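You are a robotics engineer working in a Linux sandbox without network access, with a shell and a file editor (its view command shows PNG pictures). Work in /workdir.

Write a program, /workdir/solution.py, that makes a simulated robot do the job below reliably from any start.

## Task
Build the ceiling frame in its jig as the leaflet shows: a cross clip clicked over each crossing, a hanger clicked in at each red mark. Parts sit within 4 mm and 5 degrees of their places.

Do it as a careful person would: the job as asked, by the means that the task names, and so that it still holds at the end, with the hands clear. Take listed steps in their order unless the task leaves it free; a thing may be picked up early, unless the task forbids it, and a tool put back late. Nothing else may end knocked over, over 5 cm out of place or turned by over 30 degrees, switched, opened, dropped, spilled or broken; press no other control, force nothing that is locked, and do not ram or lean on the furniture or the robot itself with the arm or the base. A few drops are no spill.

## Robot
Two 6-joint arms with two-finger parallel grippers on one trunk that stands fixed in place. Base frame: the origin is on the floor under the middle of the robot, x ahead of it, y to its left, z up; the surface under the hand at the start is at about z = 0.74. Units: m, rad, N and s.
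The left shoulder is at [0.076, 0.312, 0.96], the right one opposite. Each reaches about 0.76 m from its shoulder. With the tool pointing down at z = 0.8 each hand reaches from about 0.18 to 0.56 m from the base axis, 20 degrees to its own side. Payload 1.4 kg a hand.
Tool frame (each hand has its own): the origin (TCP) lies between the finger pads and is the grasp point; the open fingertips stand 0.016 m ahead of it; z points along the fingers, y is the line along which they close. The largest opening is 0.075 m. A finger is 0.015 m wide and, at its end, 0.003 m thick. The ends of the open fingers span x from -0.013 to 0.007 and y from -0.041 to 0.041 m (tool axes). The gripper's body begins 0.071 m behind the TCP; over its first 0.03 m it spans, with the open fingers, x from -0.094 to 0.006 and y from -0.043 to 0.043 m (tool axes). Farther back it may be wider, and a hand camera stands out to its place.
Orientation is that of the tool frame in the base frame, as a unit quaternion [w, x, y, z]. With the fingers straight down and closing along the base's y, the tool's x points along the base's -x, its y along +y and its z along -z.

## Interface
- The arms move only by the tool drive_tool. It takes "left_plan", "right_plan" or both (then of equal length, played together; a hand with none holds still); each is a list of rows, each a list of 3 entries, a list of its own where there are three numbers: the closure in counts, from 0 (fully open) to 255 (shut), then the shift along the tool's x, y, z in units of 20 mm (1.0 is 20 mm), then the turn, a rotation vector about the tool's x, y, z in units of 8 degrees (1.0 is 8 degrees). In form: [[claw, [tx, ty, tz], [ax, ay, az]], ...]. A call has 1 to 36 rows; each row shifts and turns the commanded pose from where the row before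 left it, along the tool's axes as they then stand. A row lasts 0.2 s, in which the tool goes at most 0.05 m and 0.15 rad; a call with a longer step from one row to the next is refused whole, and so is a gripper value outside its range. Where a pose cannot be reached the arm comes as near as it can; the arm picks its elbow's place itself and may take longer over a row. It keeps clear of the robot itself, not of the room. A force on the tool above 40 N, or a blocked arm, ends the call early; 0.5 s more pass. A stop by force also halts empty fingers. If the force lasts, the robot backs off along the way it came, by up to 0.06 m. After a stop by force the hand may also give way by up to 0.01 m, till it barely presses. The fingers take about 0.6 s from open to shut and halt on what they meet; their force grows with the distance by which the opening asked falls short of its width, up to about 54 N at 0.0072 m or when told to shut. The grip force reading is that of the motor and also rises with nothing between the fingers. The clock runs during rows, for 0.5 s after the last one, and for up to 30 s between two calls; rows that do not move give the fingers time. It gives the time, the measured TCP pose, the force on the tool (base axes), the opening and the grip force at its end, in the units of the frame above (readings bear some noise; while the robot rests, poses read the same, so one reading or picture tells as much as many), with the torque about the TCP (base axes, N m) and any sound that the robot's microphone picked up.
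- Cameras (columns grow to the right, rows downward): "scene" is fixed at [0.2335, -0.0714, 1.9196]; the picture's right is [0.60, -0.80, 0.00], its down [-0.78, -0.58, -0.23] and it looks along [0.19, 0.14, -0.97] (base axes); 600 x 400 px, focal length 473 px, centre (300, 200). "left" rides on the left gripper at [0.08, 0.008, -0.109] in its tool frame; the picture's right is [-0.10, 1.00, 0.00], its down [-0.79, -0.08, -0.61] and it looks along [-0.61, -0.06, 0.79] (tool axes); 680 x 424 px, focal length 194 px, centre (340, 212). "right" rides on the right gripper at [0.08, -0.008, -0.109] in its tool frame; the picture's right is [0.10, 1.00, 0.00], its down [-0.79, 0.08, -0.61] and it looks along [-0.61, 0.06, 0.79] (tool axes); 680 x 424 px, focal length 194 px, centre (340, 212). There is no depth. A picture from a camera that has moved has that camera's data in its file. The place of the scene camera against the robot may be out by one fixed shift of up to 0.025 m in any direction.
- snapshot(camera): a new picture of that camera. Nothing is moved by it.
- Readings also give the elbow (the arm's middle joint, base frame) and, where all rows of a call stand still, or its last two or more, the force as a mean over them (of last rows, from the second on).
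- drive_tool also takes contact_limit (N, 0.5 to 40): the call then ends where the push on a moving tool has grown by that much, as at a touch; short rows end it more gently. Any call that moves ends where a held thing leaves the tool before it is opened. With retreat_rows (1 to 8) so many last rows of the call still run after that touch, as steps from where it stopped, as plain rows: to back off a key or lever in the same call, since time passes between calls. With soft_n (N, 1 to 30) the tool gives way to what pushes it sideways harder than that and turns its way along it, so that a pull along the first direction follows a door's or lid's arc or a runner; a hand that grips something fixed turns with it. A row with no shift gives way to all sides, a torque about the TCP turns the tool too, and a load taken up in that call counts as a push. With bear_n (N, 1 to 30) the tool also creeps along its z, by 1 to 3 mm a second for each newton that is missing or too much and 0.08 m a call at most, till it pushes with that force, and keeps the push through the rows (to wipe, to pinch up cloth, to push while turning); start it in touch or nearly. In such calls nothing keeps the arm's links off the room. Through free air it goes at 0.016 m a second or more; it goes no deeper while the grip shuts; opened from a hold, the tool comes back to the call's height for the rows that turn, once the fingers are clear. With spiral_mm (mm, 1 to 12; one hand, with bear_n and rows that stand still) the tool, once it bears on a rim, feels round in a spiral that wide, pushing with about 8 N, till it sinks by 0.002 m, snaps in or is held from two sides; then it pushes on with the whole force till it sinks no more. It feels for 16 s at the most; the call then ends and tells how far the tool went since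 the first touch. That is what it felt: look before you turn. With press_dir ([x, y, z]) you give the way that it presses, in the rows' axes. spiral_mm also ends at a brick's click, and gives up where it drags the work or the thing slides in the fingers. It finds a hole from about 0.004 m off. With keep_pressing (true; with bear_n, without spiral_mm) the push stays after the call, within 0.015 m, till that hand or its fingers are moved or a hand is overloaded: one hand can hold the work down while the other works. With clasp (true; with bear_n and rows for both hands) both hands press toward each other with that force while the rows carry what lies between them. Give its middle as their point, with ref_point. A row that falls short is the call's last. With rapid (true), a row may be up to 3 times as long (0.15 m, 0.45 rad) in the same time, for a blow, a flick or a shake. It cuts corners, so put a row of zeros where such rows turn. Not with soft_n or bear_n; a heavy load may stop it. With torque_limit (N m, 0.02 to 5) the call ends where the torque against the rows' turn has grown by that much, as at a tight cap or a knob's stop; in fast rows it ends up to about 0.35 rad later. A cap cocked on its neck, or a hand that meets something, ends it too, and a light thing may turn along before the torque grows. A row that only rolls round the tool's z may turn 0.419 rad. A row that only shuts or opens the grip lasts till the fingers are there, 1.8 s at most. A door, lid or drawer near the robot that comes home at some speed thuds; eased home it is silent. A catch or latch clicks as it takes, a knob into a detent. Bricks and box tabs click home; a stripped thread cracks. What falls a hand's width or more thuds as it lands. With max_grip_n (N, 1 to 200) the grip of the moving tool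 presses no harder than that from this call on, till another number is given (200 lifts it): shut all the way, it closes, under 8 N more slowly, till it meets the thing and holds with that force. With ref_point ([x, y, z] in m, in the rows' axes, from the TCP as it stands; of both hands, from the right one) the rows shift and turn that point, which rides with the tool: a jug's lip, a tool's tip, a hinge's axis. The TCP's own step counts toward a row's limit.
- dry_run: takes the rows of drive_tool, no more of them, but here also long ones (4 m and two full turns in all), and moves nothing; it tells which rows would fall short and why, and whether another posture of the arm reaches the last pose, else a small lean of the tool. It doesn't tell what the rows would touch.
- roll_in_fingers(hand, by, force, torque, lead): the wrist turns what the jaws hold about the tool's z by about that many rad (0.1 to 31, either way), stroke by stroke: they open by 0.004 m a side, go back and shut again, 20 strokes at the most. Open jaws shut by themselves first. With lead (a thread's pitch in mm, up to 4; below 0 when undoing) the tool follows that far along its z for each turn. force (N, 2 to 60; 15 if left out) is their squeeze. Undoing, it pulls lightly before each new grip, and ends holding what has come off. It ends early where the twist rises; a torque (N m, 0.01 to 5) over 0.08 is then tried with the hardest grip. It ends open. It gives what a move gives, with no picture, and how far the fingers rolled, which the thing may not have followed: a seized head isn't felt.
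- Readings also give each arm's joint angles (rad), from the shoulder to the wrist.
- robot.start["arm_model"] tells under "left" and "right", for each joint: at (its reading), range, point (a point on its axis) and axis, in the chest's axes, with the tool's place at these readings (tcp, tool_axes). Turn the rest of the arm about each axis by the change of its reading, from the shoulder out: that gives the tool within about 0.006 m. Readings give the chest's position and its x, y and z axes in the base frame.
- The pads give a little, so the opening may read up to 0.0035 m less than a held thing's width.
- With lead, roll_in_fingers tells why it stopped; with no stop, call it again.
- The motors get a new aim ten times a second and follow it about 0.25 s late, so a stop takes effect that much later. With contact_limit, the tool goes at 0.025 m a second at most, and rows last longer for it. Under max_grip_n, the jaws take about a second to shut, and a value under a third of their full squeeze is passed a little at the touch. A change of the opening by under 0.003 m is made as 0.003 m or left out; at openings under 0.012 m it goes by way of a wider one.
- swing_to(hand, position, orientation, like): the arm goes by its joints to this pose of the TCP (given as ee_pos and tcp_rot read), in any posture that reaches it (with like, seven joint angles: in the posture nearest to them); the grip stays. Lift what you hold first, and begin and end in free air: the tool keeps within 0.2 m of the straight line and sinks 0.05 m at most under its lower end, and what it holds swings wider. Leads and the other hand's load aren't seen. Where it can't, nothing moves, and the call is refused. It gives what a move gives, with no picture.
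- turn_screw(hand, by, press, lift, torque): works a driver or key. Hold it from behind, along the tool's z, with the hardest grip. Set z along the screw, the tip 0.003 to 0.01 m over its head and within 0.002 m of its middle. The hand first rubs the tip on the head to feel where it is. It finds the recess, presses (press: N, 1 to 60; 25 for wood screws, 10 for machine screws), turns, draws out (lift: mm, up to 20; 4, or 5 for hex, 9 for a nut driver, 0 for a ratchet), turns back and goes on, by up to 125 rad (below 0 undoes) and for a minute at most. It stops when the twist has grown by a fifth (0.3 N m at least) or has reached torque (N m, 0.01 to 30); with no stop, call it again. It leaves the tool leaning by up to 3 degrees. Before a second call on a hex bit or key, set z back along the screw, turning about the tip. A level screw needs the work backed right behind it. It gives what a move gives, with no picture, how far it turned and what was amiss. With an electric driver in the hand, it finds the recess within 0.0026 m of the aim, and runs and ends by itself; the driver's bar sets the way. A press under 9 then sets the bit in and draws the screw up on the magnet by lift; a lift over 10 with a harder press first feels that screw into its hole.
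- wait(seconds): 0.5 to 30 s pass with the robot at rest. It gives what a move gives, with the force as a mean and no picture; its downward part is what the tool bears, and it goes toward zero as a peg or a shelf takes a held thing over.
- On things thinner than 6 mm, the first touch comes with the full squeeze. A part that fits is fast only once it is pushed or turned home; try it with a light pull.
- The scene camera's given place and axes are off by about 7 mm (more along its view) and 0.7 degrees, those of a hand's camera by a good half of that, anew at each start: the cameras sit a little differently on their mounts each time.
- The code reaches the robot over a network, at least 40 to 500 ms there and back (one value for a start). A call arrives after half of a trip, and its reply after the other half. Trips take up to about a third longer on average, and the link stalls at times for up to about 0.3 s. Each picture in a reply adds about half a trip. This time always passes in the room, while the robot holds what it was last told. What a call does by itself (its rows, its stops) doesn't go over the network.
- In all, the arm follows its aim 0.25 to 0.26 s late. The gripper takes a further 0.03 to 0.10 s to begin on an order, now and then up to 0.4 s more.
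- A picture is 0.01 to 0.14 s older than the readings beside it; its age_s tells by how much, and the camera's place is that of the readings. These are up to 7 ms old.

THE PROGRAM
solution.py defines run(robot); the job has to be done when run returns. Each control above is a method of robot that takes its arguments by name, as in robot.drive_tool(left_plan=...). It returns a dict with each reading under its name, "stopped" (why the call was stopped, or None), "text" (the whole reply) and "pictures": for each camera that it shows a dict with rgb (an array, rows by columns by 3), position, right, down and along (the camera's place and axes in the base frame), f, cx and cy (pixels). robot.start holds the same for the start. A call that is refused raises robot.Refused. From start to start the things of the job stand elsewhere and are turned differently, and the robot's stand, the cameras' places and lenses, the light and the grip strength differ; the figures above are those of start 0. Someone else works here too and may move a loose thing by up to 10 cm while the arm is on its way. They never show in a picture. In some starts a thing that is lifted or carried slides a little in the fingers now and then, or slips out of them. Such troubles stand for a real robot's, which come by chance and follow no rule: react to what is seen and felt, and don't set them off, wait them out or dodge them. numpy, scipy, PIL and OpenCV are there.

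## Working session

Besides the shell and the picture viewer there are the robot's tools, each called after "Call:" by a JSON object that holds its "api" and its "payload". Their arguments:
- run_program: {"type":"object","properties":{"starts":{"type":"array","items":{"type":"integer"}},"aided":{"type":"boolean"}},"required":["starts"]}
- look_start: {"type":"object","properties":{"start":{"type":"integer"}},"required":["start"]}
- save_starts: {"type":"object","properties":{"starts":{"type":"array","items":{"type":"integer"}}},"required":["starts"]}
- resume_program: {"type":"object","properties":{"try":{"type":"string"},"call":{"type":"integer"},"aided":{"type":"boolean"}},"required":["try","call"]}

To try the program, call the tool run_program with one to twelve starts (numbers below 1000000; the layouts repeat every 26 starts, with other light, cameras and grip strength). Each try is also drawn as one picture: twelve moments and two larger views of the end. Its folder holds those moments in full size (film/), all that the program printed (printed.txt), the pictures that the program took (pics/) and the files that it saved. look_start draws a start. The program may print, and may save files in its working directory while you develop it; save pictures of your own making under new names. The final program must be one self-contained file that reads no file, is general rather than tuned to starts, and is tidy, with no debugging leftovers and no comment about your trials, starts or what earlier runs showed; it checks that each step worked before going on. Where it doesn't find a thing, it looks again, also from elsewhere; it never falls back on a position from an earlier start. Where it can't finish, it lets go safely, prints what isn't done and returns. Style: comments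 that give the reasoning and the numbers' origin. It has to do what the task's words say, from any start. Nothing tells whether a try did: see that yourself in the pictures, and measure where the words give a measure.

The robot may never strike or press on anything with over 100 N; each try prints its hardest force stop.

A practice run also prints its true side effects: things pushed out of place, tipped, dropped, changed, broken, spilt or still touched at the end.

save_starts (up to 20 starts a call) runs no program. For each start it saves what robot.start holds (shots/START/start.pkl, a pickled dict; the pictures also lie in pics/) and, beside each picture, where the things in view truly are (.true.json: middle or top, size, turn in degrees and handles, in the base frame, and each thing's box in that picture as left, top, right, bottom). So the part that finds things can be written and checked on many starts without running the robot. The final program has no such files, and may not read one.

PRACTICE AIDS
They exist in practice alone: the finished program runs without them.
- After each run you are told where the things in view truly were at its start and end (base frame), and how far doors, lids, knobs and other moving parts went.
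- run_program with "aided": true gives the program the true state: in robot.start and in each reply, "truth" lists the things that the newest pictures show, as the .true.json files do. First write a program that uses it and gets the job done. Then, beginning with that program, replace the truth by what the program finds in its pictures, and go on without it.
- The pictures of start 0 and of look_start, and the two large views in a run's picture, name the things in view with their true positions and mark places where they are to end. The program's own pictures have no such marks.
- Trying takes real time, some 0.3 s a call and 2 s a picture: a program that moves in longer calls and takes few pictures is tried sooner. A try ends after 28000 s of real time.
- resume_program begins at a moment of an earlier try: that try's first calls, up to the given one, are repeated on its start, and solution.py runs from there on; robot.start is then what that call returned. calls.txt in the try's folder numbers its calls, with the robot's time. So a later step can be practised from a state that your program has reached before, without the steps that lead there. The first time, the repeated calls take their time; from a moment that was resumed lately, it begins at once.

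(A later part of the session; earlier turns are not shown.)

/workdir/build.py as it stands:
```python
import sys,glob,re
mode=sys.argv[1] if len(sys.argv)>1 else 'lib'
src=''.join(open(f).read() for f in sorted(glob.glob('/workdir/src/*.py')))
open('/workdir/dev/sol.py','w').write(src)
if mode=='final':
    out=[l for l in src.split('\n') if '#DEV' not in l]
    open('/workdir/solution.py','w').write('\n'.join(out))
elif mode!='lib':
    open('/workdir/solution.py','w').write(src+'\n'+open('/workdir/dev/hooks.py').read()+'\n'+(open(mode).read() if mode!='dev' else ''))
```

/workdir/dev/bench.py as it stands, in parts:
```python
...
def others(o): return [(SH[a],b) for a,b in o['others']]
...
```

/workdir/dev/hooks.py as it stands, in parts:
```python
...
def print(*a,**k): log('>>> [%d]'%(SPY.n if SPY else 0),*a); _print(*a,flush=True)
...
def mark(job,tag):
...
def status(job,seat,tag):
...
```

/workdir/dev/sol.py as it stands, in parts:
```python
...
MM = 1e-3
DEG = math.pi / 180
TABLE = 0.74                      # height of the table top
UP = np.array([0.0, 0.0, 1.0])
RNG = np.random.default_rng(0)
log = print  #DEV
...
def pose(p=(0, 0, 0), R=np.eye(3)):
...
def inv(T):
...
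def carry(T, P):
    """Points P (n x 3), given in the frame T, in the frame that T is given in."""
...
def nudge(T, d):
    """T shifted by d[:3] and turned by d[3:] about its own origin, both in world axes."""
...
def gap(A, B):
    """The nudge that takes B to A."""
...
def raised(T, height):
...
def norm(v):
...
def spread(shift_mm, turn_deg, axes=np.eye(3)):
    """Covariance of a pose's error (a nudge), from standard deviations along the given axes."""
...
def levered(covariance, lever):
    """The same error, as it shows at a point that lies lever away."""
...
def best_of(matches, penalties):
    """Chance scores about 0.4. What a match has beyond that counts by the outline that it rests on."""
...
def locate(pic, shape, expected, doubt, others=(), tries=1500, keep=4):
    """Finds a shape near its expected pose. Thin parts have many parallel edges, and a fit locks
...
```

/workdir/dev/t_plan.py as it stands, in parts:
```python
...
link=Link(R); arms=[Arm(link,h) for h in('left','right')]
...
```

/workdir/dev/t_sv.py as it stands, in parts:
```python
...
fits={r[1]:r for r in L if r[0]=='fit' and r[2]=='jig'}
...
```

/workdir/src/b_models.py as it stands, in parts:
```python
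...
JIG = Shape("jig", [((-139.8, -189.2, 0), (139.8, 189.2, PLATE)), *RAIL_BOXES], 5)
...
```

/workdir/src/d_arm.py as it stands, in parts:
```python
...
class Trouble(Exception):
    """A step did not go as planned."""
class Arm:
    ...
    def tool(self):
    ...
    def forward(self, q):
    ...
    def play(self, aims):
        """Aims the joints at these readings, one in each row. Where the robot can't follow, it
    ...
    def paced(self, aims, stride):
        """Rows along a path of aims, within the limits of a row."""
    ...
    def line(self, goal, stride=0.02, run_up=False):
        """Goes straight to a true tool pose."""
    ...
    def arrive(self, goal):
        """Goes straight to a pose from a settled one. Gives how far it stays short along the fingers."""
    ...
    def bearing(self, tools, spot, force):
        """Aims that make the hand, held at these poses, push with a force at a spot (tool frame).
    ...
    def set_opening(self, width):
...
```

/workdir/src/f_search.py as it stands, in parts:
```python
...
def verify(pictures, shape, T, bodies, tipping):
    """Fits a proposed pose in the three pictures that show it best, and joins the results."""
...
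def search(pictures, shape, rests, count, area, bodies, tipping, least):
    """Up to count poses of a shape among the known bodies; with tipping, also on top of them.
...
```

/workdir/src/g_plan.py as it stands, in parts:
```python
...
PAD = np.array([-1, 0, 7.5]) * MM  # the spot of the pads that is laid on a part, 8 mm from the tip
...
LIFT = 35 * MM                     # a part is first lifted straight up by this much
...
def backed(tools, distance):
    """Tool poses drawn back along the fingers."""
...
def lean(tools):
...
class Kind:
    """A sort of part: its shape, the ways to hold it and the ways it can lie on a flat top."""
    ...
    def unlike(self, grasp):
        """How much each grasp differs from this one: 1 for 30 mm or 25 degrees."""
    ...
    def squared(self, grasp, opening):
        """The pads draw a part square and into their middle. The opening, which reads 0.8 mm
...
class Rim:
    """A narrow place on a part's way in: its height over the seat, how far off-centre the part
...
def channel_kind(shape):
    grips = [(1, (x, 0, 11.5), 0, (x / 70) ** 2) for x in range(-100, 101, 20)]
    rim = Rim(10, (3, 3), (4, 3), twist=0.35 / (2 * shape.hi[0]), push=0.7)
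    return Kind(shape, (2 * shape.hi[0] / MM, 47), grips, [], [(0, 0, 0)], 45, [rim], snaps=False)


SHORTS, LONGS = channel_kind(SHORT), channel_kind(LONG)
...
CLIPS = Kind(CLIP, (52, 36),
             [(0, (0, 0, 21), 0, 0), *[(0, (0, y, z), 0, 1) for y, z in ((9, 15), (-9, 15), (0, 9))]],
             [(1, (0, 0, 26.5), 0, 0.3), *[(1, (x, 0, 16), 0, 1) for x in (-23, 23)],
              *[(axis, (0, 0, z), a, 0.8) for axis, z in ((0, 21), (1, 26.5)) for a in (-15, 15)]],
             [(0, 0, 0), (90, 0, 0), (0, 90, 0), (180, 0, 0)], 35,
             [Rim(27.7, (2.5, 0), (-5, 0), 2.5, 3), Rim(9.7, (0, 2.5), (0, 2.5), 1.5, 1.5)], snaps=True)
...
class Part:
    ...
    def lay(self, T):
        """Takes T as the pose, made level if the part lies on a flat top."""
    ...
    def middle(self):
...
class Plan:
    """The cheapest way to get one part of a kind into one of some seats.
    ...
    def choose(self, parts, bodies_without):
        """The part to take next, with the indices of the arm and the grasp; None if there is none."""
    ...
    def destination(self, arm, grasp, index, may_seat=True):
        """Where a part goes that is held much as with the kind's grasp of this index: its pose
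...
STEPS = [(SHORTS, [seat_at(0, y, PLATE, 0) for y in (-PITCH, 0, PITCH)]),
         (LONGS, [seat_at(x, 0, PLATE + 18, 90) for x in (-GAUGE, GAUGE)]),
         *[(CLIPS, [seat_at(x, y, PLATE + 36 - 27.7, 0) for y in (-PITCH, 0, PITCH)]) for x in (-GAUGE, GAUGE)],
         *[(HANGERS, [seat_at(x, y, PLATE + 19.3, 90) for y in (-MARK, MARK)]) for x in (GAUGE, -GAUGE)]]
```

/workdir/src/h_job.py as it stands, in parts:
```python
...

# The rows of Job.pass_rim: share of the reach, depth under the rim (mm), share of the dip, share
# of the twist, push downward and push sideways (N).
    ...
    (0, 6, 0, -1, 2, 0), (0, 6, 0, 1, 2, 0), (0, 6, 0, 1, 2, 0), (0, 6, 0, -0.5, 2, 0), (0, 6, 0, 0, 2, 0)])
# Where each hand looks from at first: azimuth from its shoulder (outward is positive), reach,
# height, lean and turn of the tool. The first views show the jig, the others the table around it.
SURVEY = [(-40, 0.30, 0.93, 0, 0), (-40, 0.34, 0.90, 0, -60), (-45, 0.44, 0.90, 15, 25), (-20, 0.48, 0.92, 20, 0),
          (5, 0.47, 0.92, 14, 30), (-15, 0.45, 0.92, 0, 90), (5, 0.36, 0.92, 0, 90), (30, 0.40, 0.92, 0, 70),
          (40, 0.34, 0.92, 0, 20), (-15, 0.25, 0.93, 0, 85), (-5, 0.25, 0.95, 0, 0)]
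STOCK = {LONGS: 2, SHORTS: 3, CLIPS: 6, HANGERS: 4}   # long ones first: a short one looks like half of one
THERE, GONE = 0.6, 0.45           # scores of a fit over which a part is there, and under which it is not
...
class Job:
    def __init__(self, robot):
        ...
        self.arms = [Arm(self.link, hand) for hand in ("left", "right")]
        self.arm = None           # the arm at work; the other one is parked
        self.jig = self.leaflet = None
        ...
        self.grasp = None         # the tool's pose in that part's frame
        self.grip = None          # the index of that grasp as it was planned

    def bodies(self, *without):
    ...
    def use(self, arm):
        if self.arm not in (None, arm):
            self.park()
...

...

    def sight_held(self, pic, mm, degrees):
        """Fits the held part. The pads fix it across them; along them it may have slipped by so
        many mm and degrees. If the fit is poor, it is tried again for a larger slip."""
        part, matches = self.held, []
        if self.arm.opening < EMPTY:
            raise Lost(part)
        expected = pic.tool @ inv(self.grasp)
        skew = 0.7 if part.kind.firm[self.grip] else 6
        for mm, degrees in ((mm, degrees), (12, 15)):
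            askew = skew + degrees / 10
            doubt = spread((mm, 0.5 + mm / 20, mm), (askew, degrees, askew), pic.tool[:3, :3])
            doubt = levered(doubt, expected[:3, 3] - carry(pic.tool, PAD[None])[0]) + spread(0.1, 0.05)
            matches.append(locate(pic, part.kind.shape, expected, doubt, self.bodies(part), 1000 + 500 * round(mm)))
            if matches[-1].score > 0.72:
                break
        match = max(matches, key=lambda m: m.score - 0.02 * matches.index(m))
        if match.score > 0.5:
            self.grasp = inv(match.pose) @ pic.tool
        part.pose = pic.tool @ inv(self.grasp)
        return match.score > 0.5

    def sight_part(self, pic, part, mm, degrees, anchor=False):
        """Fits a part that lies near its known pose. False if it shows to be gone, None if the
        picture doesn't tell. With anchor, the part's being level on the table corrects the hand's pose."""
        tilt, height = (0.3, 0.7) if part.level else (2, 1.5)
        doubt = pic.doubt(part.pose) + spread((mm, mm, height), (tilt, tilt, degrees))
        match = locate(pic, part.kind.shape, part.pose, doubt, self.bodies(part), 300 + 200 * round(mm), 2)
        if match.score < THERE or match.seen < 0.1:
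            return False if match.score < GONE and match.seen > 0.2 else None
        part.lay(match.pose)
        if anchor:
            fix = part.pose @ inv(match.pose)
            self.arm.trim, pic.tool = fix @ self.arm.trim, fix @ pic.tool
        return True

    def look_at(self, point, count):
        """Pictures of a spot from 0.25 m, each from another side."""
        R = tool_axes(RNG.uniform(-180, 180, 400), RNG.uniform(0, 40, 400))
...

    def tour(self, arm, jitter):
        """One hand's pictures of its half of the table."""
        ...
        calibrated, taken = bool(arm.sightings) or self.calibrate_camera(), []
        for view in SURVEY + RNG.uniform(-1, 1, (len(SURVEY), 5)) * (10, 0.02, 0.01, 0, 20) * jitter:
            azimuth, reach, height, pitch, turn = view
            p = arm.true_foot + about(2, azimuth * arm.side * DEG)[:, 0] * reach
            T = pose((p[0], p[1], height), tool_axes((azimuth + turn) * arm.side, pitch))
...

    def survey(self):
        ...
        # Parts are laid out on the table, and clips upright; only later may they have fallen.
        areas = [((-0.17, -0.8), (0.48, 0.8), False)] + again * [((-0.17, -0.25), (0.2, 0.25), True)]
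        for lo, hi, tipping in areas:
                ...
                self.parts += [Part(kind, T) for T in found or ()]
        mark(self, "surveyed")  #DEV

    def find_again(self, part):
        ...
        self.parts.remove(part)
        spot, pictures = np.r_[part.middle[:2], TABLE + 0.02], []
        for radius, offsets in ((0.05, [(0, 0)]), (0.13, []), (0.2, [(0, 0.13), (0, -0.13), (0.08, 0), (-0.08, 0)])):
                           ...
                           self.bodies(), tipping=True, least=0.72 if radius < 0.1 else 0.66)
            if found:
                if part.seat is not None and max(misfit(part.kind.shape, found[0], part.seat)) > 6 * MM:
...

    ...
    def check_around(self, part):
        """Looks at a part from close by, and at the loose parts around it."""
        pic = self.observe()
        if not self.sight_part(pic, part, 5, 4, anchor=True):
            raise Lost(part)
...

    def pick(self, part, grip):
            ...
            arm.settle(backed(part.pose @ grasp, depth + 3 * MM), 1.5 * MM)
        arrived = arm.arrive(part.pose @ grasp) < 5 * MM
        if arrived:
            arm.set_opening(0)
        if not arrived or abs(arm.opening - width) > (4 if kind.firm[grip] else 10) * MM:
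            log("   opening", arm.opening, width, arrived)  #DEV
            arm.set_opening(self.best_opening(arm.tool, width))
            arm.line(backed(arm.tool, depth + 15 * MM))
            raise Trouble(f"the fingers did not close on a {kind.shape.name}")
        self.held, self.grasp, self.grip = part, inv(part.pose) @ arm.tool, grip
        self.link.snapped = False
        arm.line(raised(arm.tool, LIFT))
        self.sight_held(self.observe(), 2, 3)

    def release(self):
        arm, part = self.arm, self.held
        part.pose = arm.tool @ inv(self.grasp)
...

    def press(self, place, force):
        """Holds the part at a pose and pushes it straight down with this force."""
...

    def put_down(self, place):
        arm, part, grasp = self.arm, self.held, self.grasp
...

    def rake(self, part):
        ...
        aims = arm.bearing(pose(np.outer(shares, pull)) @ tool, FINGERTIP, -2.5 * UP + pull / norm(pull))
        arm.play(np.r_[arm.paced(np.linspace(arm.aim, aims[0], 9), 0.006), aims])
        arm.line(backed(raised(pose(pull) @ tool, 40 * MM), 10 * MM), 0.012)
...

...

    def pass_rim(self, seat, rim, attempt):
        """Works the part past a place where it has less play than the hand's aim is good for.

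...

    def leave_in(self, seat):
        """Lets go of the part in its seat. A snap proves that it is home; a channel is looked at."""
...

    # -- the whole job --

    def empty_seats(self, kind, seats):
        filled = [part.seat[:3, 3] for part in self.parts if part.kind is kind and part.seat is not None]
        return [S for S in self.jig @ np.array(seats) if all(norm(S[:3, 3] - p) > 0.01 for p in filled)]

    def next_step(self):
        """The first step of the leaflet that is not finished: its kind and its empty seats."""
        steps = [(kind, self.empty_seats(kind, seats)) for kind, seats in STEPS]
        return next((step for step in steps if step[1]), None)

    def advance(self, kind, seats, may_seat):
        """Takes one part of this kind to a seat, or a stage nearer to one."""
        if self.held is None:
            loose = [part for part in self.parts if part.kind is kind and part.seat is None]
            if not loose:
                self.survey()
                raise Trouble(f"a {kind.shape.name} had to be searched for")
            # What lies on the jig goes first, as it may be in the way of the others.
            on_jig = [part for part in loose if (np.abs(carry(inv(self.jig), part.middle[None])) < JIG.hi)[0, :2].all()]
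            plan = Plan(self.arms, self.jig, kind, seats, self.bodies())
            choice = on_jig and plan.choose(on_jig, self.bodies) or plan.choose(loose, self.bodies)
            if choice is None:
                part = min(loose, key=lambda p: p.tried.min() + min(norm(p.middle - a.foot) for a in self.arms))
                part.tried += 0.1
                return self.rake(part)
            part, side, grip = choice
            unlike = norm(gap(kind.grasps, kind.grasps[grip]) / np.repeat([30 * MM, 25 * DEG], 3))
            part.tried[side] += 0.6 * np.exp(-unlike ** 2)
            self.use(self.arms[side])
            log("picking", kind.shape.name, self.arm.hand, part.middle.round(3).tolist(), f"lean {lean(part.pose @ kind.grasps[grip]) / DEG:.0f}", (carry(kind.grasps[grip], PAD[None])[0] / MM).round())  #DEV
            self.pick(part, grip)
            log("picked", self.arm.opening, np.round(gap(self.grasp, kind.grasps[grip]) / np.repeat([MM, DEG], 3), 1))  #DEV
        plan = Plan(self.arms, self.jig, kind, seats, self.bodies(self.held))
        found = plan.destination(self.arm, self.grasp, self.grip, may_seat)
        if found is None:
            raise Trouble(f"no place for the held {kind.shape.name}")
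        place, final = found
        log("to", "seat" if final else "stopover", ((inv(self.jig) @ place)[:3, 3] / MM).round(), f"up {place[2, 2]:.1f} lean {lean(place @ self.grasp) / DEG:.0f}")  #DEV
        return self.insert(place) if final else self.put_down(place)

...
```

```bash
cd /workdir && python - <<'E'
def sub(p,pairs):
    s=open(p).read()
    for a,b in pairs:
        assert s.count(a)==1,(p,a,s.count(a))
        s=s.replace(a,b)
    open(p,'w').write(s)
sub('src/g_plan.py',[('''    rim = Rim(10, (3, 3), (4, 3), twist=0.35 / (2 * shape.hi[0]), push=0.7)
    return Kind(shape, (2 * shape.hi[0] / MM, 47), grips, [], [(0, 0, 0)], 45, [rim], snaps=False)''',
'''    return Kind(shape, (2 * shape.hi[0] / MM, 47), grips, [], [(0, 0, 0)], 45,
                [Rim(10, (3, 3), (4, 3), 1.2, 0.7)], snaps=False)''')])
s=open('src/h_job.py').read()
def between(s,a,b,new):
    i=s.index(a); j=s.index(b,i); return s[:i]+new+s[j:]
s=between(s,'# The rows of Job.pass_rim','# Where each hand looks','''# The rows of Job.pass_rim: share of the reach, depth under the rim (mm), shares of the dip and of
# the twist, push downward (N) and share of the push sideways.
SWEEP = np.array([
    (-1, -4, 1, 0, 0, 0), (-1, -1, 1, 0, 0, 0), (-1, 2, 1, 0, 1, 0), (-1, 3, 1, 0, 1.5, 0), (-1, 3, 1, 0, 1.5, 0),
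    (-0.5, 3, 1, 0.5, 1.5, 0.3), (0, 3, 1, 1, 1.5, 0.6), (0.3, 3, 1, 0, 1.5, 1), (0.5, 3, 1, -1, 1.5, 1),
    (0.5, 4, 1, -1, 1.5, 1), (0.5, 4, 0.8, 0, 2, 1), (0.5, 4, 0.6, 1, 2, 1), (0.5, 5, 0.5, 1, 2, 1),
    (0.3, 5, 0.4, 0, 2, 1), (0.3, 5, 0.3, -1, 2, 1), (0.3, 5, 0.2, -1, 2, 0.8), (0, 6, 0.1, 0, 2, 0.6),
    (0, 6, 0, 0.7, 2, 0.3), (0, 6, 0, 0.7, 2, 0), (0, 6, 0, -0.4, 2, 0), (0, 6, 0, 0, 2, 0), (0, 6, 0, 0, 2, 0)])
''')
s=s.replace('''STOCK = {LONGS''','''FAR_VIEWS = [(-25, 0.58, 0.9, 40, 0), (-10, 0.58, 0.9, 40, 0), (10, 0.58, 0.9, 40, 0)]   # once the leaflet is known
STOCK = {LONGS''')
s=s.replace('''        self.arm = None           # the arm at work; the other one is parked''','''        self.arm = self.arms[0]   # the arm at work; the other one is parked''')
s=s.replace('''        if self.arm not in (None, arm):''','''        if arm is not self.arm:''')
s=s.replace('''        self.grip = None          # the index of that grasp as it was planned
''','''        self.grip = None          # the index of the kind's grasp that is most like it
        self.doubt_frame = False  # whether a part has failed to go in since the frame was inspected
''')
s=between(s,'    def sight_held(','    def look_at(','''    def sight_held(self, pic, mm, degrees):
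        """Fits the held part. The pads fix it across them; along them it may be out by so many mm
        and degrees, or by much more if it has slid."""
        part = self.held
        if self.arm.opening < EMPTY:
            raise Lost(part)

        def fit(expected, mm, degrees):
            askew = (0.7 if part.kind.firm[self.grip] else 4) + degrees / 10
            doubt = spread((mm, 0.5 + mm / 20, mm), (askew, degrees, askew), pic.tool[:3, :3])
            doubt = levered(doubt, expected[:3, 3] - carry(pic.tool, PAD[None])[0]) + spread(0.1, 0.05)
            return locate(pic, part.kind.shape, expected, doubt, self.bodies(part), 1000 + 500 * round(mm))

        match, slid = (fit(pic.tool @ inv(self.grasp), *doubt) for doubt in ((mm, degrees), (10, 10)))
        if best_of([match, slid], (0, 0.015)) is slid:
            match = fit(slid.pose, 4, 5)
        if match.score > 0.55:
            self.grasp = inv(match.pose) @ pic.tool
        part.pose = pic.tool @ inv(self.grasp)
        return match.score > 0.55

    def sight_part(self, pic, part, mm, degrees, anchor=False, lengthwise=0):
        """Fits a part that lies near its known pose. False if it shows to be gone, None if the
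        picture doesn't tell. With anchor, the part's being level on the table corrects the hand's pose."""
        tilt, height = (0.3, 0.7) if part.level else (2, 1.5)
        doubt = pic.doubt(part.pose) + spread((mm, mm, height), (tilt, tilt, degrees))
        doubt += spread((lengthwise, 0, 0), 0, part.pose[:3, :3])
        match = locate(pic, part.kind.shape, part.pose, doubt, self.bodies(part), 300 + 200 * round(mm + lengthwise))
        if match.score < THERE or match.seen < 0.1:
            return False if match.score < GONE and match.seen > 0.2 else None
        part.lay(match.pose)
        if anchor:
            fix = part.pose @ inv(match.pose)
            self.arm.trim, pic.tool = fix @ self.arm.trim, fix @ pic.tool
        return True

''')
s=s.replace('''    def tour(self, arm, jitter):''','''    def tour(self, arm, again):''')
s=s.replace('''        for view in SURVEY + RNG.uniform(-1, 1, (len(SURVEY), 5)) * (10, 0.02, 0.01, 0, 20) * jitter:
            azimuth, reach, height, pitch, turn = view
''','''        for view in SURVEY + again * FAR_VIEWS:
            azimuth, reach, height, pitch, turn = view + RNG.uniform(-1, 1, 5) * (10, 0.02, 0.01, 0, 20) * again
''')
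s=between(s,'        areas = [((-0.17','        mark(self, "surveyed")','''        table, frame = (self.jig @ pose((0.155, 0, 0)), (0.325, 0.8)), (self.jig, (0.18, 0.25))
        for area, tipping in [(table, False)] + again * [(frame, True)]:
            for kind, count in STOCK.items():
                count -= sum(part.kind is kind for part in self.parts)
                rests = kind.rests[:1] if kind is CLIPS and not again else kind.rests
                found = count and search(pictures, kind.shape, rests, count, area, self.bodies(), tipping,
                                         least=0.72 if tipping else THERE)
                self.parts += [Part(kind, T) for T in found or ()]
''')
s=between(s,'        spot, pictures = np.r_[part.middle','            if found:','''        spot, pictures = np.r_[part.middle[:2], TABLE], []
        for radius, offsets in ((0.05, [(0, 0)]), (0.13, []), (0.2, [(0, 0.13), (0, -0.13), (0.08, 0), (-0.08, 0)])):
            for offset in offsets:
                pictures += self.look_at(spot + (*offset, 0.02), 1 if pictures else 3)
            found = search(pictures, part.kind.shape, part.kind.rests, 1, (pose(spot), (radius, radius)),
                           self.bodies(), tipping=True, least=0.74 if radius < 0.1 else 0.66)
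''')
s=s.replace('''        """Looks at a part from close by, and at the loose parts around it."""
        pic = self.observe()
        if not self.sight_part(pic, part, 5, 4, anchor=True):''','''        """Looks at a part from close by, and at the loose parts around it. A channel that someone
        has moved along its length looks much the same, so it is searched for that way."""
        pic = self.observe()
        if not self.sight_part(pic, part, 5, 4, anchor=True, lengthwise=0 if part.kind.snaps else 25):''')
s=between(s,'        arrived = arm.arrive(','    def release(','''        arrived = arm.arrive(part.pose @ grasp) < 5 * MM
        if arrived:
            arm.set_opening(0)
        if not arrived or not width - 10 * MM < arm.opening < width + 4 * MM:
            log("   opening", arm.opening, width, arrived)  #DEV
            arm.set_opening(self.best_opening(arm.tool, width))
            arm.line(backed(arm.tool, depth + 15 * MM))
            raise Trouble(f"the fingers did not close on a {kind.shape.name}")
        self.held, self.grasp = part, kind.squared(inv(part.pose) @ arm.tool, arm.opening)
        self.grip = kind.unlike(self.grasp).argmin()
        self.link.snapped = False
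        arm.line(raised(arm.tool, LIFT))
        self.sight_held(self.observe(), 2, 3)

''')
s=between(s,'    def press(','    def put_down(','''    def work(self, place, moves, forces):
        """Takes the held part through poses near a place (nudges in that place's axes), one in each
        row, and pushes it with these forces."""
        arm = self.arm
        aims = arm.bearing(place @ nudge(np.eye(4), moves) @ self.grasp, inv(self.grasp)[:3, 3], forces)
        arm.play(np.r_[arm.paced(aims[:1], 0.008 + 0.0005 * norm(forces[0])), aims[1:]])

    def press(self, place, force):
        self.work(place, np.zeros((1, 6)), [-force * UP])

''')
s=s.replace('''arm.play(np.r_[arm.paced(np.linspace(arm.aim, aims[0], 9), 0.006), aims])''','''arm.play(np.r_[arm.paced(aims[:1], 0.006), aims])''')
s=between(s,'    def pass_rim(','    def leave_in(','''    def pass_rim(self, seat, rim, corner):
        """Works the part past a place where it has less play than the hand's aim is good for.

        It comes down off-centre with one edge dipped, so that this edge is sure to be inside,
        and is pushed over until the edge meets the wall and the rest drops in. Twisting to and
        fro breaks the friction meanwhile, and finds the one degree in which it fits."""
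        size = (self.held.kind.shape.hi - self.held.kind.shape.lo)[:2]
        lead = np.array([(1, 1), (-1, -1), (1, -1), (-1, 1)][corner % 4]) * (rim.reach > 0)
        tilt = (lead * rim.dip / size)[::-1] * (-1, 1)
        over, depth, tilted, twisted, down, pushed = SWEEP.T
        moves = np.c_[np.outer(over, lead * rim.reach), np.maximum(rim.height - depth * MM, 0),
                      np.outer(tilted, tilt), twisted * rim.twist]
        self.work(seat, moves, np.outer(down, -UP) + np.outer(pushed * rim.push, seat[:3, :2] @ lead))
        status(self, seat, f"rim {rim.height / MM:.0f}")  #DEV
        return (self.arm.tool @ inv(self.grasp) - seat)[2, 3] < rim.height - 2.5 * MM

    def push_home(self, seat):
        """Presses the part down, and if it snaps in, harder and harder until that is heard."""
        snaps = self.held.kind.snaps
        for force in (10, 15, 20, 25, 30, 34) if snaps else ():
            if not self.link.snapped:
                self.press(seat, force)
                status(self, seat, f"F {force}")  #DEV
        self.press(seat, 0.5)
        return self.link.snapped or not snaps

    def work_in(self, seat, attempt):
        """From over its seat, takes the part past its rims and home. Resting on the last rim, it
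        would be twisted out of the fingers by the push, so it is first seen to be down."""
        *upper, last = self.held.kind.rims
        if not all(self.pass_rim(seat, rim, attempt) for rim in upper):
            return False
        for corner in range(attempt, attempt + 2):
            self.pass_rim(seat, last, corner)
            self.press(seat, 3)
            status(self, seat, "light")  #DEV
            self.sight_held(self.observe(), 1.5, 3)
            side, high = misfit(*self.held.body, seat)
            log("   seen", np.round(gap(self.held.pose, seat) / np.repeat([MM, DEG], 3), 1), round(side / MM, 1), round(high / MM, 1))  #DEV
            if (self.link.snapped or side < 5 * MM and high < 7 * MM) and self.push_home(seat):
                return True
            if side > 8 * MM or high > last.height + 5 * MM:
                return False
        return False

    def withdraw(self, seat, height):
        """Lifts the part out again with a wiggle: wedged, it would lift the channel from its slots."""
        heights = np.arange((self.arm.tool @ inv(self.grasp) - seat)[2, 3], height, 2 * MM)
        if len(heights) > 1:
            wiggle = np.outer(np.sin(np.arange(len(heights)) * math.pi / 2), (0.7 * MM, 0, 0, 0, 0, 1.5 * DEG))
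            self.work(seat, wiggle + np.outer(heights, np.eye(6)[2]), np.zeros((len(heights), 3)))
        self.arm.line(raised(seat, height) @ self.grasp, run_up=True)

    def insert(self, seat):
        kind = self.held.kind
        height = kind.rims[0].height + 8 * MM
        self.travel(raised(seat @ self.grasp, height + 4 * MM), run_up=True)
        for attempt in range(4):
            now = self.line_up(seat, height)
            mark(self, "aimed")  #DEV
            if self.work_in(now, attempt):
                return self.leave_in(seat)
            self.withdraw(now, height)
        self.doubt_frame = True
        raise Trouble(f"a {kind.shape.name} does not go in")

''')
s=s[:s.index('    # -- the whole job --')]+'''    # -- the whole job --

    def open_steps(self):
        """The leaflet's steps that are not finished: the kind and the empty seats of each."""
        filled = [part.seat[:3, 3] for part in self.parts if part.seat is not None]
        steps = [(kind, [S for S in self.jig @ np.array(seats) if all(norm(S[:3, 3] - p) > MM for p in filled)])
                 for kind, seats in STEPS]
        return [step for step in steps if step[1]]

    def fetch(self, kind, seats):
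        """Picks up the part of this kind that is easiest to get into one of the seats, or, if no
        grasp reaches any, draws one nearer."""
        loose = [part for part in self.parts if part.kind is kind and part.seat is None]
        if not loose:
            return self.survey()
        # What lies on the jig goes first, as it may be in the way of the others.
        on_jig = [part for part in loose if (np.abs(carry(inv(self.jig), part.middle[None])) < JIG.hi)[0, :2].all()]
        plan = Plan(self.arms, self.jig, kind, seats, self.bodies())
        choice = on_jig and plan.choose(on_jig, self.bodies) or plan.choose(loose, self.bodies)
        if choice is None:
            part = min(loose, key=lambda p: p.tried.min() + min(norm(p.middle - a.foot) for a in self.arms))
            part.tried += 0.1
            return self.rake(part)
        part, side, grip = choice
        part.tried[side] += 0.6 * np.exp(-kind.unlike(kind.grasps[grip]) ** 2)
        self.use(self.arms[side])
        log("picking", kind.shape.name, self.arm.hand, part.middle.round(3).tolist(), f"lean {lean(part.pose @ kind.grasps[grip]) / DEG:.0f}", (carry(kind.grasps[grip], PAD[None])[0] / MM).round(), round(kind.widths[grip] / MM))  #DEV
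        self.pick(part, grip)
        log("picked", self.arm.opening, np.round(gap(self.grasp, kind.grasps[grip]) / np.repeat([MM, DEG], 3), 1))  #DEV

    def deliver(self, may_seat):
        """Takes the held part to a seat, or to a place from which it is nearer to one."""
        kind, steps = self.held.kind, self.open_steps()
        seats = next(seats for other, seats in steps if other is kind)
        plan = Plan(self.arms, self.jig, kind, seats, self.bodies(self.held))
        found = plan.destination(self.arm, self.grasp, self.grip, may_seat and steps[0][0] is kind)
        if found is None:
            raise Trouble(f"no place for the held {kind.shape.name}")
        place, final = found
        log("to", "seat" if final else "stopover", ((inv(self.jig) @ place)[:3, 3] / MM).round(), f"up {place[2, 2]:.1f} lean {lean(place @ self.grasp) / DEG:.0f}")  #DEV
        return self.insert(place) if final else self.put_down(place)

    def recover(self, trouble):
        """Gets the hand clear after a trouble, and looks for what is lost."""
        arm, part, lost = self.arm, self.held, getattr(trouble, "part", None)
        if part is not None:
            arm.set_opening(0)    # if the part is gone, this gives the fingers time to show it
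            T = arm.tool @ inv(self.grasp)
            if self.link.snapped:
                self.leave_in(min(self.open_steps()[0][1], key=lambda seat: norm((T - seat)[:3, 3])))
            elif arm.opening < EMPTY:
                part.pose, self.held, lost = T, None, part
        if arm.tool[2, 3] < TABLE + 0.12:
            arm.line(raised(arm.tool, 40 * MM))
        if lost is not None:
            self.find_again(lost)

    def inspect(self):
        """Looks at the frame from three sides. A channel that is out of its slots counts as loose
        again, unless a clip holds it, and a part that is gone is searched for."""
        self.doubt_frame = False
        pictures = self.look_at(self.jig[:3, 3] + 0.07 * UP, 3)
        seated = [part for part in self.parts if part.seat is not None]
        clips = np.array([part.seat[:3, 3] for part in seated if part.kind is CLIPS]).reshape(-1, 3)
        for part in seated:
            match = verify(pictures, part.kind.shape, part.seat, self.bodies(part), tipping=True)
            log("   final", part.kind.shape.name, round(match.score, 2), np.round(np.array(misfit(part.kind.shape, match.pose, part.seat)) / MM, 1))  #DEV
            if not part.kind.snaps and (np.abs(carry(inv(part.seat), clips)[:, 1]) < 0.01).any():
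                continue
            if 0 < match.score < GONE:
                self.find_again(part)
            elif not part.kind.snaps and match.score > THERE and max(misfit(part.kind.shape, match.pose, part.seat)) > 5 * MM:
                part.seat, part.level, part.pose = None, False, match.pose

    def step(self, idle, troubled):
        """Does the next thing; idle steps have passed since a part last went in. True when all is done."""
        if self.held is not None:
            self.deliver(may_seat=not troubled)
        elif self.doubt_frame:
            self.inspect()
        # Parts that are not known of may be in the way, and may be why nothing goes forward.
        elif self.surveys < 3 and len(self.parts) < sum(STOCK.values()) or idle > 6 * (self.surveys + 1):
            self.survey()
        elif self.open_steps():
            self.fetch(*self.open_steps()[0])
        else:
            self.inspect()
            return not self.open_steps()
        return False

    def build(self):
        """Goes on step by step until the frame is built, or until 40 steps in a row have seated nothing."""
        trouble, idle, most = None, 0, 0
        while idle < 40:
            last, trouble = trouble, None
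            try:
                if last is not None:
                    self.recover(last)
                if self.step(idle, last is not None):
                    return
                mark(self, "stepped")  #DEV
            except (Trouble, ValueError) as caught:   # ValueError: a fit or a plan had nothing to go on
                log(__import__("traceback").format_exc()) if isinstance(caught, ValueError) else 0  #DEV
                print("Trouble:", caught)
                trouble = caught
            seated = sum(part.seat is not None for part in self.parts)
            idle, most = (0, seated) if seated > most else (idle + 1, most)

    def finish(self):
        """Sets down what the hand may still hold, takes it clear, and tells how things stand."""
        for _ in range(4):
            try:
                if self.held is not None:
                    self.deliver(may_seat=False)
                self.park()
                break
            except (Trouble, ValueError) as caught:
                print("Trouble:", caught)
        if self.jig is None:
            return print("Not done: the jig was not found.")
        for kind, seats in self.open_steps():
            print(f"Not done: {len(seats)} x {kind.shape.name} missing in the frame.")
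        if not self.open_steps():
            print("The frame is built.")


def run(robot):
    job = Job(robot)
    job.build()
    job.finish()
'''
open('src/h_job.py','w').write(s)
E
sed -i 's/job.next_step()\[1\]/job.open_steps()[0][1]/' dev/*.py; python build.py && cd dev && export OMP_NUM_THREADS=1 OPENBLAS_NUM_THREADS=1 && cat t_sv.py t_det.py; (python t_plan.py 0 1 2 3 4 5 6 > /tmp/p1.txt & python t_plan.py 10 11 15 20 21 22 > /tmp/p2.txt; wait; cat /tmp/p1.txt /tmp/p2.txt)
```

```text
from view import *
L=load(sys.argv[1]); P=[r for r in L if r[0]=='pic'][:int(sys.argv[2])]
fits={r[1]:r for r in L if r[0]=='fit' and r[2]=='jig'}
sheet([label(cv2.resize(cv2.imdecode(r[3],1)[::-1,::-1],None,fx=.7,fy=.7,interpolation=cv2.INTER_AREA),'%d %s %.2f %.2f'%(r[1],r[2],fits[r[1]][8],fits[r[1]][9])) for r in P],4)
from view import *
import sol
def survey_of(run):
    L=load(run); ck=pickle.load(open(sorted(glob.glob('/workdir/runs/%s/ck*.pkl'%run),key=lambda f:int(f.split('ck')[-1][:-4]))[0],'rb'))
    class R: start=pickle.load(open('/workdir/shots/0/start.pkl','rb'))
    arms={}
    for d in ck['arms']:
        a=Arm(Link(R),d['hand']); a.__dict__.update(d); arms[a.hand]=a
    fits={r[1]:r for r in L if r[0]=='fit' and r[2]=='jig'}; pics=[]
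    for r in L:
        if r[0]=='pic' and r[1]<=ck['n']:
            p=mkpic(r); a=arms[p.hand]; f=fits.get(r[1])
            if f and f[8]>.62 and f[9]>.15: p.tool=ck['jig']@inv(f[7])@f[3]; p.tool_doubt=spread(1,.3)
            else: p.tool=a.predict(p.q)[0]; p.tool_doubt=a.doubt(p.q)
            pics.append(p)
    return pics,ck['jig']
if __name__=='__main__':
  for run in sys.argv[1:]:
    pics,J=survey_of(run); start=int(run.split('start')[1]); M=J@inv(true_jig(start)); tp=true_parts(start)
    t0=time.time(); lf=find_leaflet(pics,J); print(run,len(pics),'leaflet',gap(lf@inv(LEAFLET_ON_FOOT),J),'%.1fs'%(time.time()-t0))
    bodies=[(JIG,J),(TRUNK,pose((.06,0,.96))),(LEAFLET,lf)]
    for kind,n,rests in((LONGS,2,1),(SHORTS,3,1),(CLIPS,6,1),(HANGERS,4,3)):
        t0=time.time(); F=search(pics,kind.shape,kind.rests[:rests],n,J[:2,3]+(-.17,-.75),J[:2,3]+(.45,.75),bodies)
        bodies+=[(kind.shape,T) for T in F]; mid=lambda T:carry(T,kind.shape.middle[None])[0]
        print(kind.shape.name,'%.1fs'%(time.time()-t0),'ERR',[round(min([norm(mid(T)-mid(M@p.pose))*1000 for T in F],default=999)) for p in tp if p.kind is kind])
import 1.3 [276, 272, 465, 1787]
0 [0.44 0.12] 15 23s 25 sL0>0 sL7>7 sL7>7 lR14>14 lR37>37 cL22>22 cL30*~30 cL0>0 cL37*~37 cL0>0 cL37*~37 cL0>0 cR37*~37 cR14>14 cR59*~59 cL14>14 hR50~45 hL7>7 hR43~52 hL7>7 hR36~59 hR7>7 hR54_54 hR35~59 hL7>7
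1 [0.44 0.08] 15 30s 24 sL0>0 sL7>7 sL7>7 lR7>7 lR30>30 cL30>30 cL30>30 cL37*~37 cL0>0 cR45~45 cR7>7 cR45*~45 cL30>30 RAKEl40:[0.67 0.04][-0.05  0.13] cL30>30 hR50~45 hL22>22 hR43~52 hR22>22 hR36~59 hR0>0 hR1_1 hR35~59 hL0>0
2 [0.44 0.12] 15 22s 25 sL0>0 sL7>7 sL7>7 lR14>14 lL22>22 cL30*~30 cL0>0 cL37>37 cL37*~37 cL0>0 cL37*~37 cL0>0 cR52~52 cL7>7 cR59*~59 cR14>14 hR50~45 hL7>7 hR36~59 hL14>14 hR54*~45 hR7>7 hR1_1 hL36~59 hL0>0
3 [0.34 0.08] 15 21s 19 sL0>0 sL7>7 sL7>7 lR0>0 lR7>7 cL0>0 cL0>0 cL14>14 cR7>7 cR14>14 cL14>14 hR50~45 hR7>7 hR36~59 hL0>0 hR50~45 hR0>0 hR40*~59 hR7>7
4 [0.39 0.03] 15 33s 26 sL0>0 sL7>7 sL7>7 lR0>0 lR7>7 cL14>14 cR22>22 cL30*~30 cL0>0 cR22*~22 cR0>0 cL30*~30 cL0>0 cL37*~37 cL0>0 hR20~75 hR7>7 hR1_1 hR35~59 hL0>0 hR1_1 hR35~59 hR0>0 hR1_1 hL43~52 hL0>0
5 [0.44 0.03] 15 32s 25 sL0>0 sL7>7 sL14>14 lR0>0 lR14>14 cR22>22 cL30*~30 cL0>0 cL30*~30 cL0>0 cL37*~37 cL0>0 cR37*~37 cR0>0 RAKEr40:[ 0.68 -0.11][-0.1  -0.12] cR22>22 hR50~45 hR14>14 hR40*~59 hL7>7 hR36~59 hR0>0 hR1_1 hL36~59 hL0>0
6 [0.44 0.12] 15 29s 24 sL0>0 sL7>7 RAKEl40:[0.6  0.62][-0.14 -0.08] sL7>7 lR14>14 lR37>37 cL22>22 cR30>30 cL30>30 cL30>30 cL37*~37 cL0>0 RAKEr40:[ 0.67 -0.02][-0.1  -0.12] cR14*~14 cL7>7 hR50~45 hL7>7 hR43~52 hL14>14 hR36~59 hR7>7 hR1_1 hL50~45 hL0>0
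import 1.3 [276, 272, 465, 1787]
10 [0.44 0.12] 15 26s 26 sL0>0 sL7>7 sL7>7 lR14>14 lR37>37 cL22>22 cL30*~30 cL0>0 cL30*~30 cL0>0 cR45*~45 cL7>7 cL37*~37 cL0>0 RAKEr59:[ 0.78 -0.1 ][-0.16 -0.03] cR30>30 hR37~37 hL7>7 hR50~45 hL7>7 hR1_1 hL36~59 hL0>0 hR1_1 hL50~45 hL0>0
11 [0.44 0.03] 15 36s 26 sL0>0 sL7>7 sL14>14 lR0>0 lR14>14 cL30>30 cR30*~30 cR0>0 cL37*~37 cL0>0 cL52*~52 cL0>0 cR37*~37 cR0>0 RAKEl40:[0.67 0.01][-0.05  0.15] cL30>30 hR50~45 hR14>14 hR1_1 hR43~52 hL7>7 hR28~67 hR0>0 hR39_39 hR35~59 hL0>0
15 [0.34 0.03] 15 20s 20 sL0>0 sL7>7 sL7>7 lR0>0 lR0>0 cL0>0 cL7>7 cL7>7 cR7>7 cR0>0 cR22>22 hR50~45 hR0>0 hR36~59 hL0>0 hR36~59 hR0>0 hR16_16 hR50~45 hR0>0
20 [ 0.44 -0.03] 15 25s 24 sL0>0 sL7>7 sL22>22 lR0>0 lR14>14 cL14>14 cL30>30 cR30*~30 cR0>0 cR37*~37 cR0>0 cR37*~37 cL0>0 cR37>37 hR50~45 hR7>7 hR20~75 hL14>14 hR9_8 hR28~67 hL0>0 hR39_39 hR28~67 hR0>0
21 [0.44 0.12] 15 24s 25 sL0>0 sL7>7 sL7>7 lR14>14 lR37>37 cL30*~30 cL0>0 cL37*~37 cL0>0 cR45~45 cL14>14 cL37*~37 cL0>0 cR45~45 cR14>14 cL37>37 hR50~45 hL7>7 hR36~59 hL7>7 hR13~82 hR7>7 hR31_31 hL36~59 hL0>0
22 [0.34 0.08] 15 21s 19 sL0>0 sL7>7 sL7>7 lR0>0 lR7>7 cL0>0 cL7>7 cL14>14 cR7>7 cR22>22 cL22>22 hR7>7 hR28~67 hL0>0 hR28~67 hR0>0 hR9_8 hR36~59 hR7>7
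```

```bash
cd /workdir && python - <<'E'
s=open('src/h_job.py').read()
s=s.replace("for view in SURVEY + again * FAR_VIEWS:","for view in SURVEY + FAR_VIEWS * (self.leaflet is not None):")
s=s.replace('''        """Goes on step by step until the frame is built, or until 40 steps in a row have seated nothing."""''','''        """Goes on step by step until the frame is built, or until there is no more hope of it."""''')
s=s.replace("while idle < 40:","while idle < 40 and self.surveys < 8:")
open('src/h_job.py','w').write(s)
s=open('dev/t_det.py').read()
s=s.replace("J[:2,3]+(-.17,-.75),J[:2,3]+(.45,.75),bodies)","(J@pose((.155,0,0)),(.325,.8)),bodies,False,.6)")
s=s.replace("  for run in sys.argv[1:]:","  LOG=[]; sol.log=lambda x:LOG.append(x.split())\n  for run in sys.argv[1:]:")
s=s.replace("if p.kind is kind])","if p.kind is kind],sorted([float(l[2 if 'channel' in l else 1+0]) if 0 else float(l[3 if 'channel' in l else 2]) for l in LOG])[::-1][:n+3]); LOG.clear()")
open('dev/t_det.py','w').write(s)
E
python build.py; cd dev; export OMP_NUM_THREADS=1 OPENBLAS_NUM_THREADS=1; (python t_det.py 016_start2 016_start10 016_start15 016_start22 015_start5 > /tmp/p1.txt 2>&1 & python t_det.py 016_start3 016_start6 016_start7 015_start18 016_start1 > /tmp/p2.txt 2>&1; wait; cat /tmp/p1.txt /tmp/p2.txt)
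```

```text
016_start2 22 leaflet [ 0.3  0.   0.  -0.   0.   0. ] 0.4s
long channel 6.2s ERR [1, 1] [0.91, 0.84]
short channel 6.7s ERR [1, 1, 2] [0.85, 0.83, 0.71, 0.59, 0.53, 0.51]
clip 2.8s ERR [2, 2, 2, 2, 1, 2] [0.9, 0.88, 0.86, 0.85, 0.83, 0.79, 0.26, 0.21]
hanger 9.6s ERR [1, 2, 2, 1] [0.91, 0.89, 0.88, 0.82]
016_start10 22 leaflet [0.3  0.03 0.   0.   0.   0.03] 0.5s
long channel 6.1s ERR [1, 0] [0.85, 0.83]
short channel 4.4s ERR [2, 1, 1] [0.89, 0.86, 0.85]
clip 3.3s ERR [1, 1, 0, 2, 2, 2] [0.93, 0.92, 0.91, 0.88, 0.87, 0.85, 0.3, 0.29, 0.28]
hanger 9.0s ERR [1, 2, 1, 1] [0.87, 0.87, 0.79, 0.77]
016_start15 22 leaflet [ 0.27  0.05  0.   -0.    0.   -0.03] 0.4s
long channel 7.0s ERR [1, 3] [0.86, 0.86]
short channel 5.4s ERR [1, 3, 4] [0.91, 0.88, 0.87]
clip 2.8s ERR [2, 2, 2, 1, 1, 2] [0.91, 0.9, 0.9, 0.9, 0.89, 0.88]
hanger 10.5s ERR [4, 3, 3, 4] [0.89, 0.88, 0.88, 0.79, 0.71]
016_start22 22 leaflet [ 0.28 -0.03  0.    0.    0.    0.08] 0.4s
long channel 6.7s ERR [1, 2] [0.86, 0.84]
short channel 6.5s ERR [2, 2, 1] [0.85, 0.75, 0.73, 0.7, 0.62, 0.6]
clip 4.1s ERR [2, 1, 3, 2, 1, 1] [0.88, 0.84, 0.82, 0.81, 0.78, 0.75, 0.35, 0.34, 0.32]
hanger 10.4s ERR [1, 0, 2, 1] [0.9, 0.81, 0.81, 0.8]
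015_start5 20 leaflet [ 0.3  -0.08  0.    0.    0.    0.  ] 0.4s
long channel 6.1s ERR [2, 2] [0.86, 0.85]
short channel 5.0s ERR [1, 1, 1] [0.9, 0.86, 0.82]
clip 2.5s ERR [2, 1, 2, 2, 2, 1] [0.93, 0.92, 0.9, 0.86, 0.85, 0.82]
hanger 13.4s ERR [2, 1, 2, 5] [0.85, 0.83, 0.78, 0.74, 0.69, 0.64, 0.63]
016_start3 22 leaflet [0.3  0.01 0.   0.   0.   0.  ] 0.4s
long channel 6.8s ERR [1, 2] [0.86, 0.86]
short channel 5.1s ERR [1, 3, 4] [0.88, 0.86, 0.84]
clip 2.7s ERR [2, 1, 1, 1, 1, 2] [0.92, 0.9, 0.9, 0.9, 0.85, 0.81]
hanger 10.6s ERR [1, 3, 3, 2] [0.91, 0.86, 0.81, 0.78, 0.67, 0.64]
016_start6 22 leaflet [ 0.29 -0.01  0.    0.    0.   -0.03] 0.5s
long channel 6.4s ERR [1, 3] [0.9, 0.9]
short channel 4.7s ERR [2, 2, 4] [0.81, 0.79, 0.68]
clip 5.2s ERR [3, 2, 1, 3, 2, 1] [0.9, 0.87, 0.8, 0.76, 0.74, 0.71, 0.38, 0.34, 0.33]
hanger 13.2s ERR [2, 74, 4, 2] [0.9, 0.89, 0.86, 0.71, 0.67, 0.66, 0.66]
016_start7 22 leaflet [0.3  0.03 0.   0.   0.   0.03] 0.4s
long channel 6.9s ERR [1, 1] [0.9, 0.86]
short channel 4.9s ERR [1, 1, 1] [0.92, 0.87, 0.85]
clip 2.7s ERR [1, 1, 1, 1, 1, 2] [0.94, 0.9, 0.9, 0.89, 0.89, 0.77]
hanger 10.3s ERR [2, 1, 1, 3] [0.91, 0.83, 0.82, 0.82, 0.66]
015_start18 20 leaflet [ 0.3   0.    0.   -0.    0.    0.03] 0.4s
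long channel 6.4s ERR [1, 1] [0.81, 0.77]
short channel 4.9s ERR [1, 3, 2] [0.87, 0.84, 0.83]
clip 4.7s ERR [4, 2, 2, 1, 1, 2] [0.86, 0.85, 0.83, 0.81, 0.75, 0.75, 0.57, 0.35, 0.35]
hanger 12.6s ERR [112, 2, 1, 2] [0.84, 0.7, 0.68, 0.64, 0.62, 0.61, 0.6]
016_start1 31 leaflet [ 0.29 -0.    0.    0.    0.    0.  ] 0.6s
long channel 8.0s ERR [1, 1] [0.87, 0.86]
short channel 5.9s ERR [1, 2, 1] [0.91, 0.91, 0.84]
clip 3.1s ERR [2, 2, 1, 2, 1, 2] [0.9, 0.89, 0.89, 0.87, 0.87, 0.86]
hanger 11.6s ERR [1, 2, 1, 1] [0.85, 0.84, 0.81, 0.8, 0.72]
```

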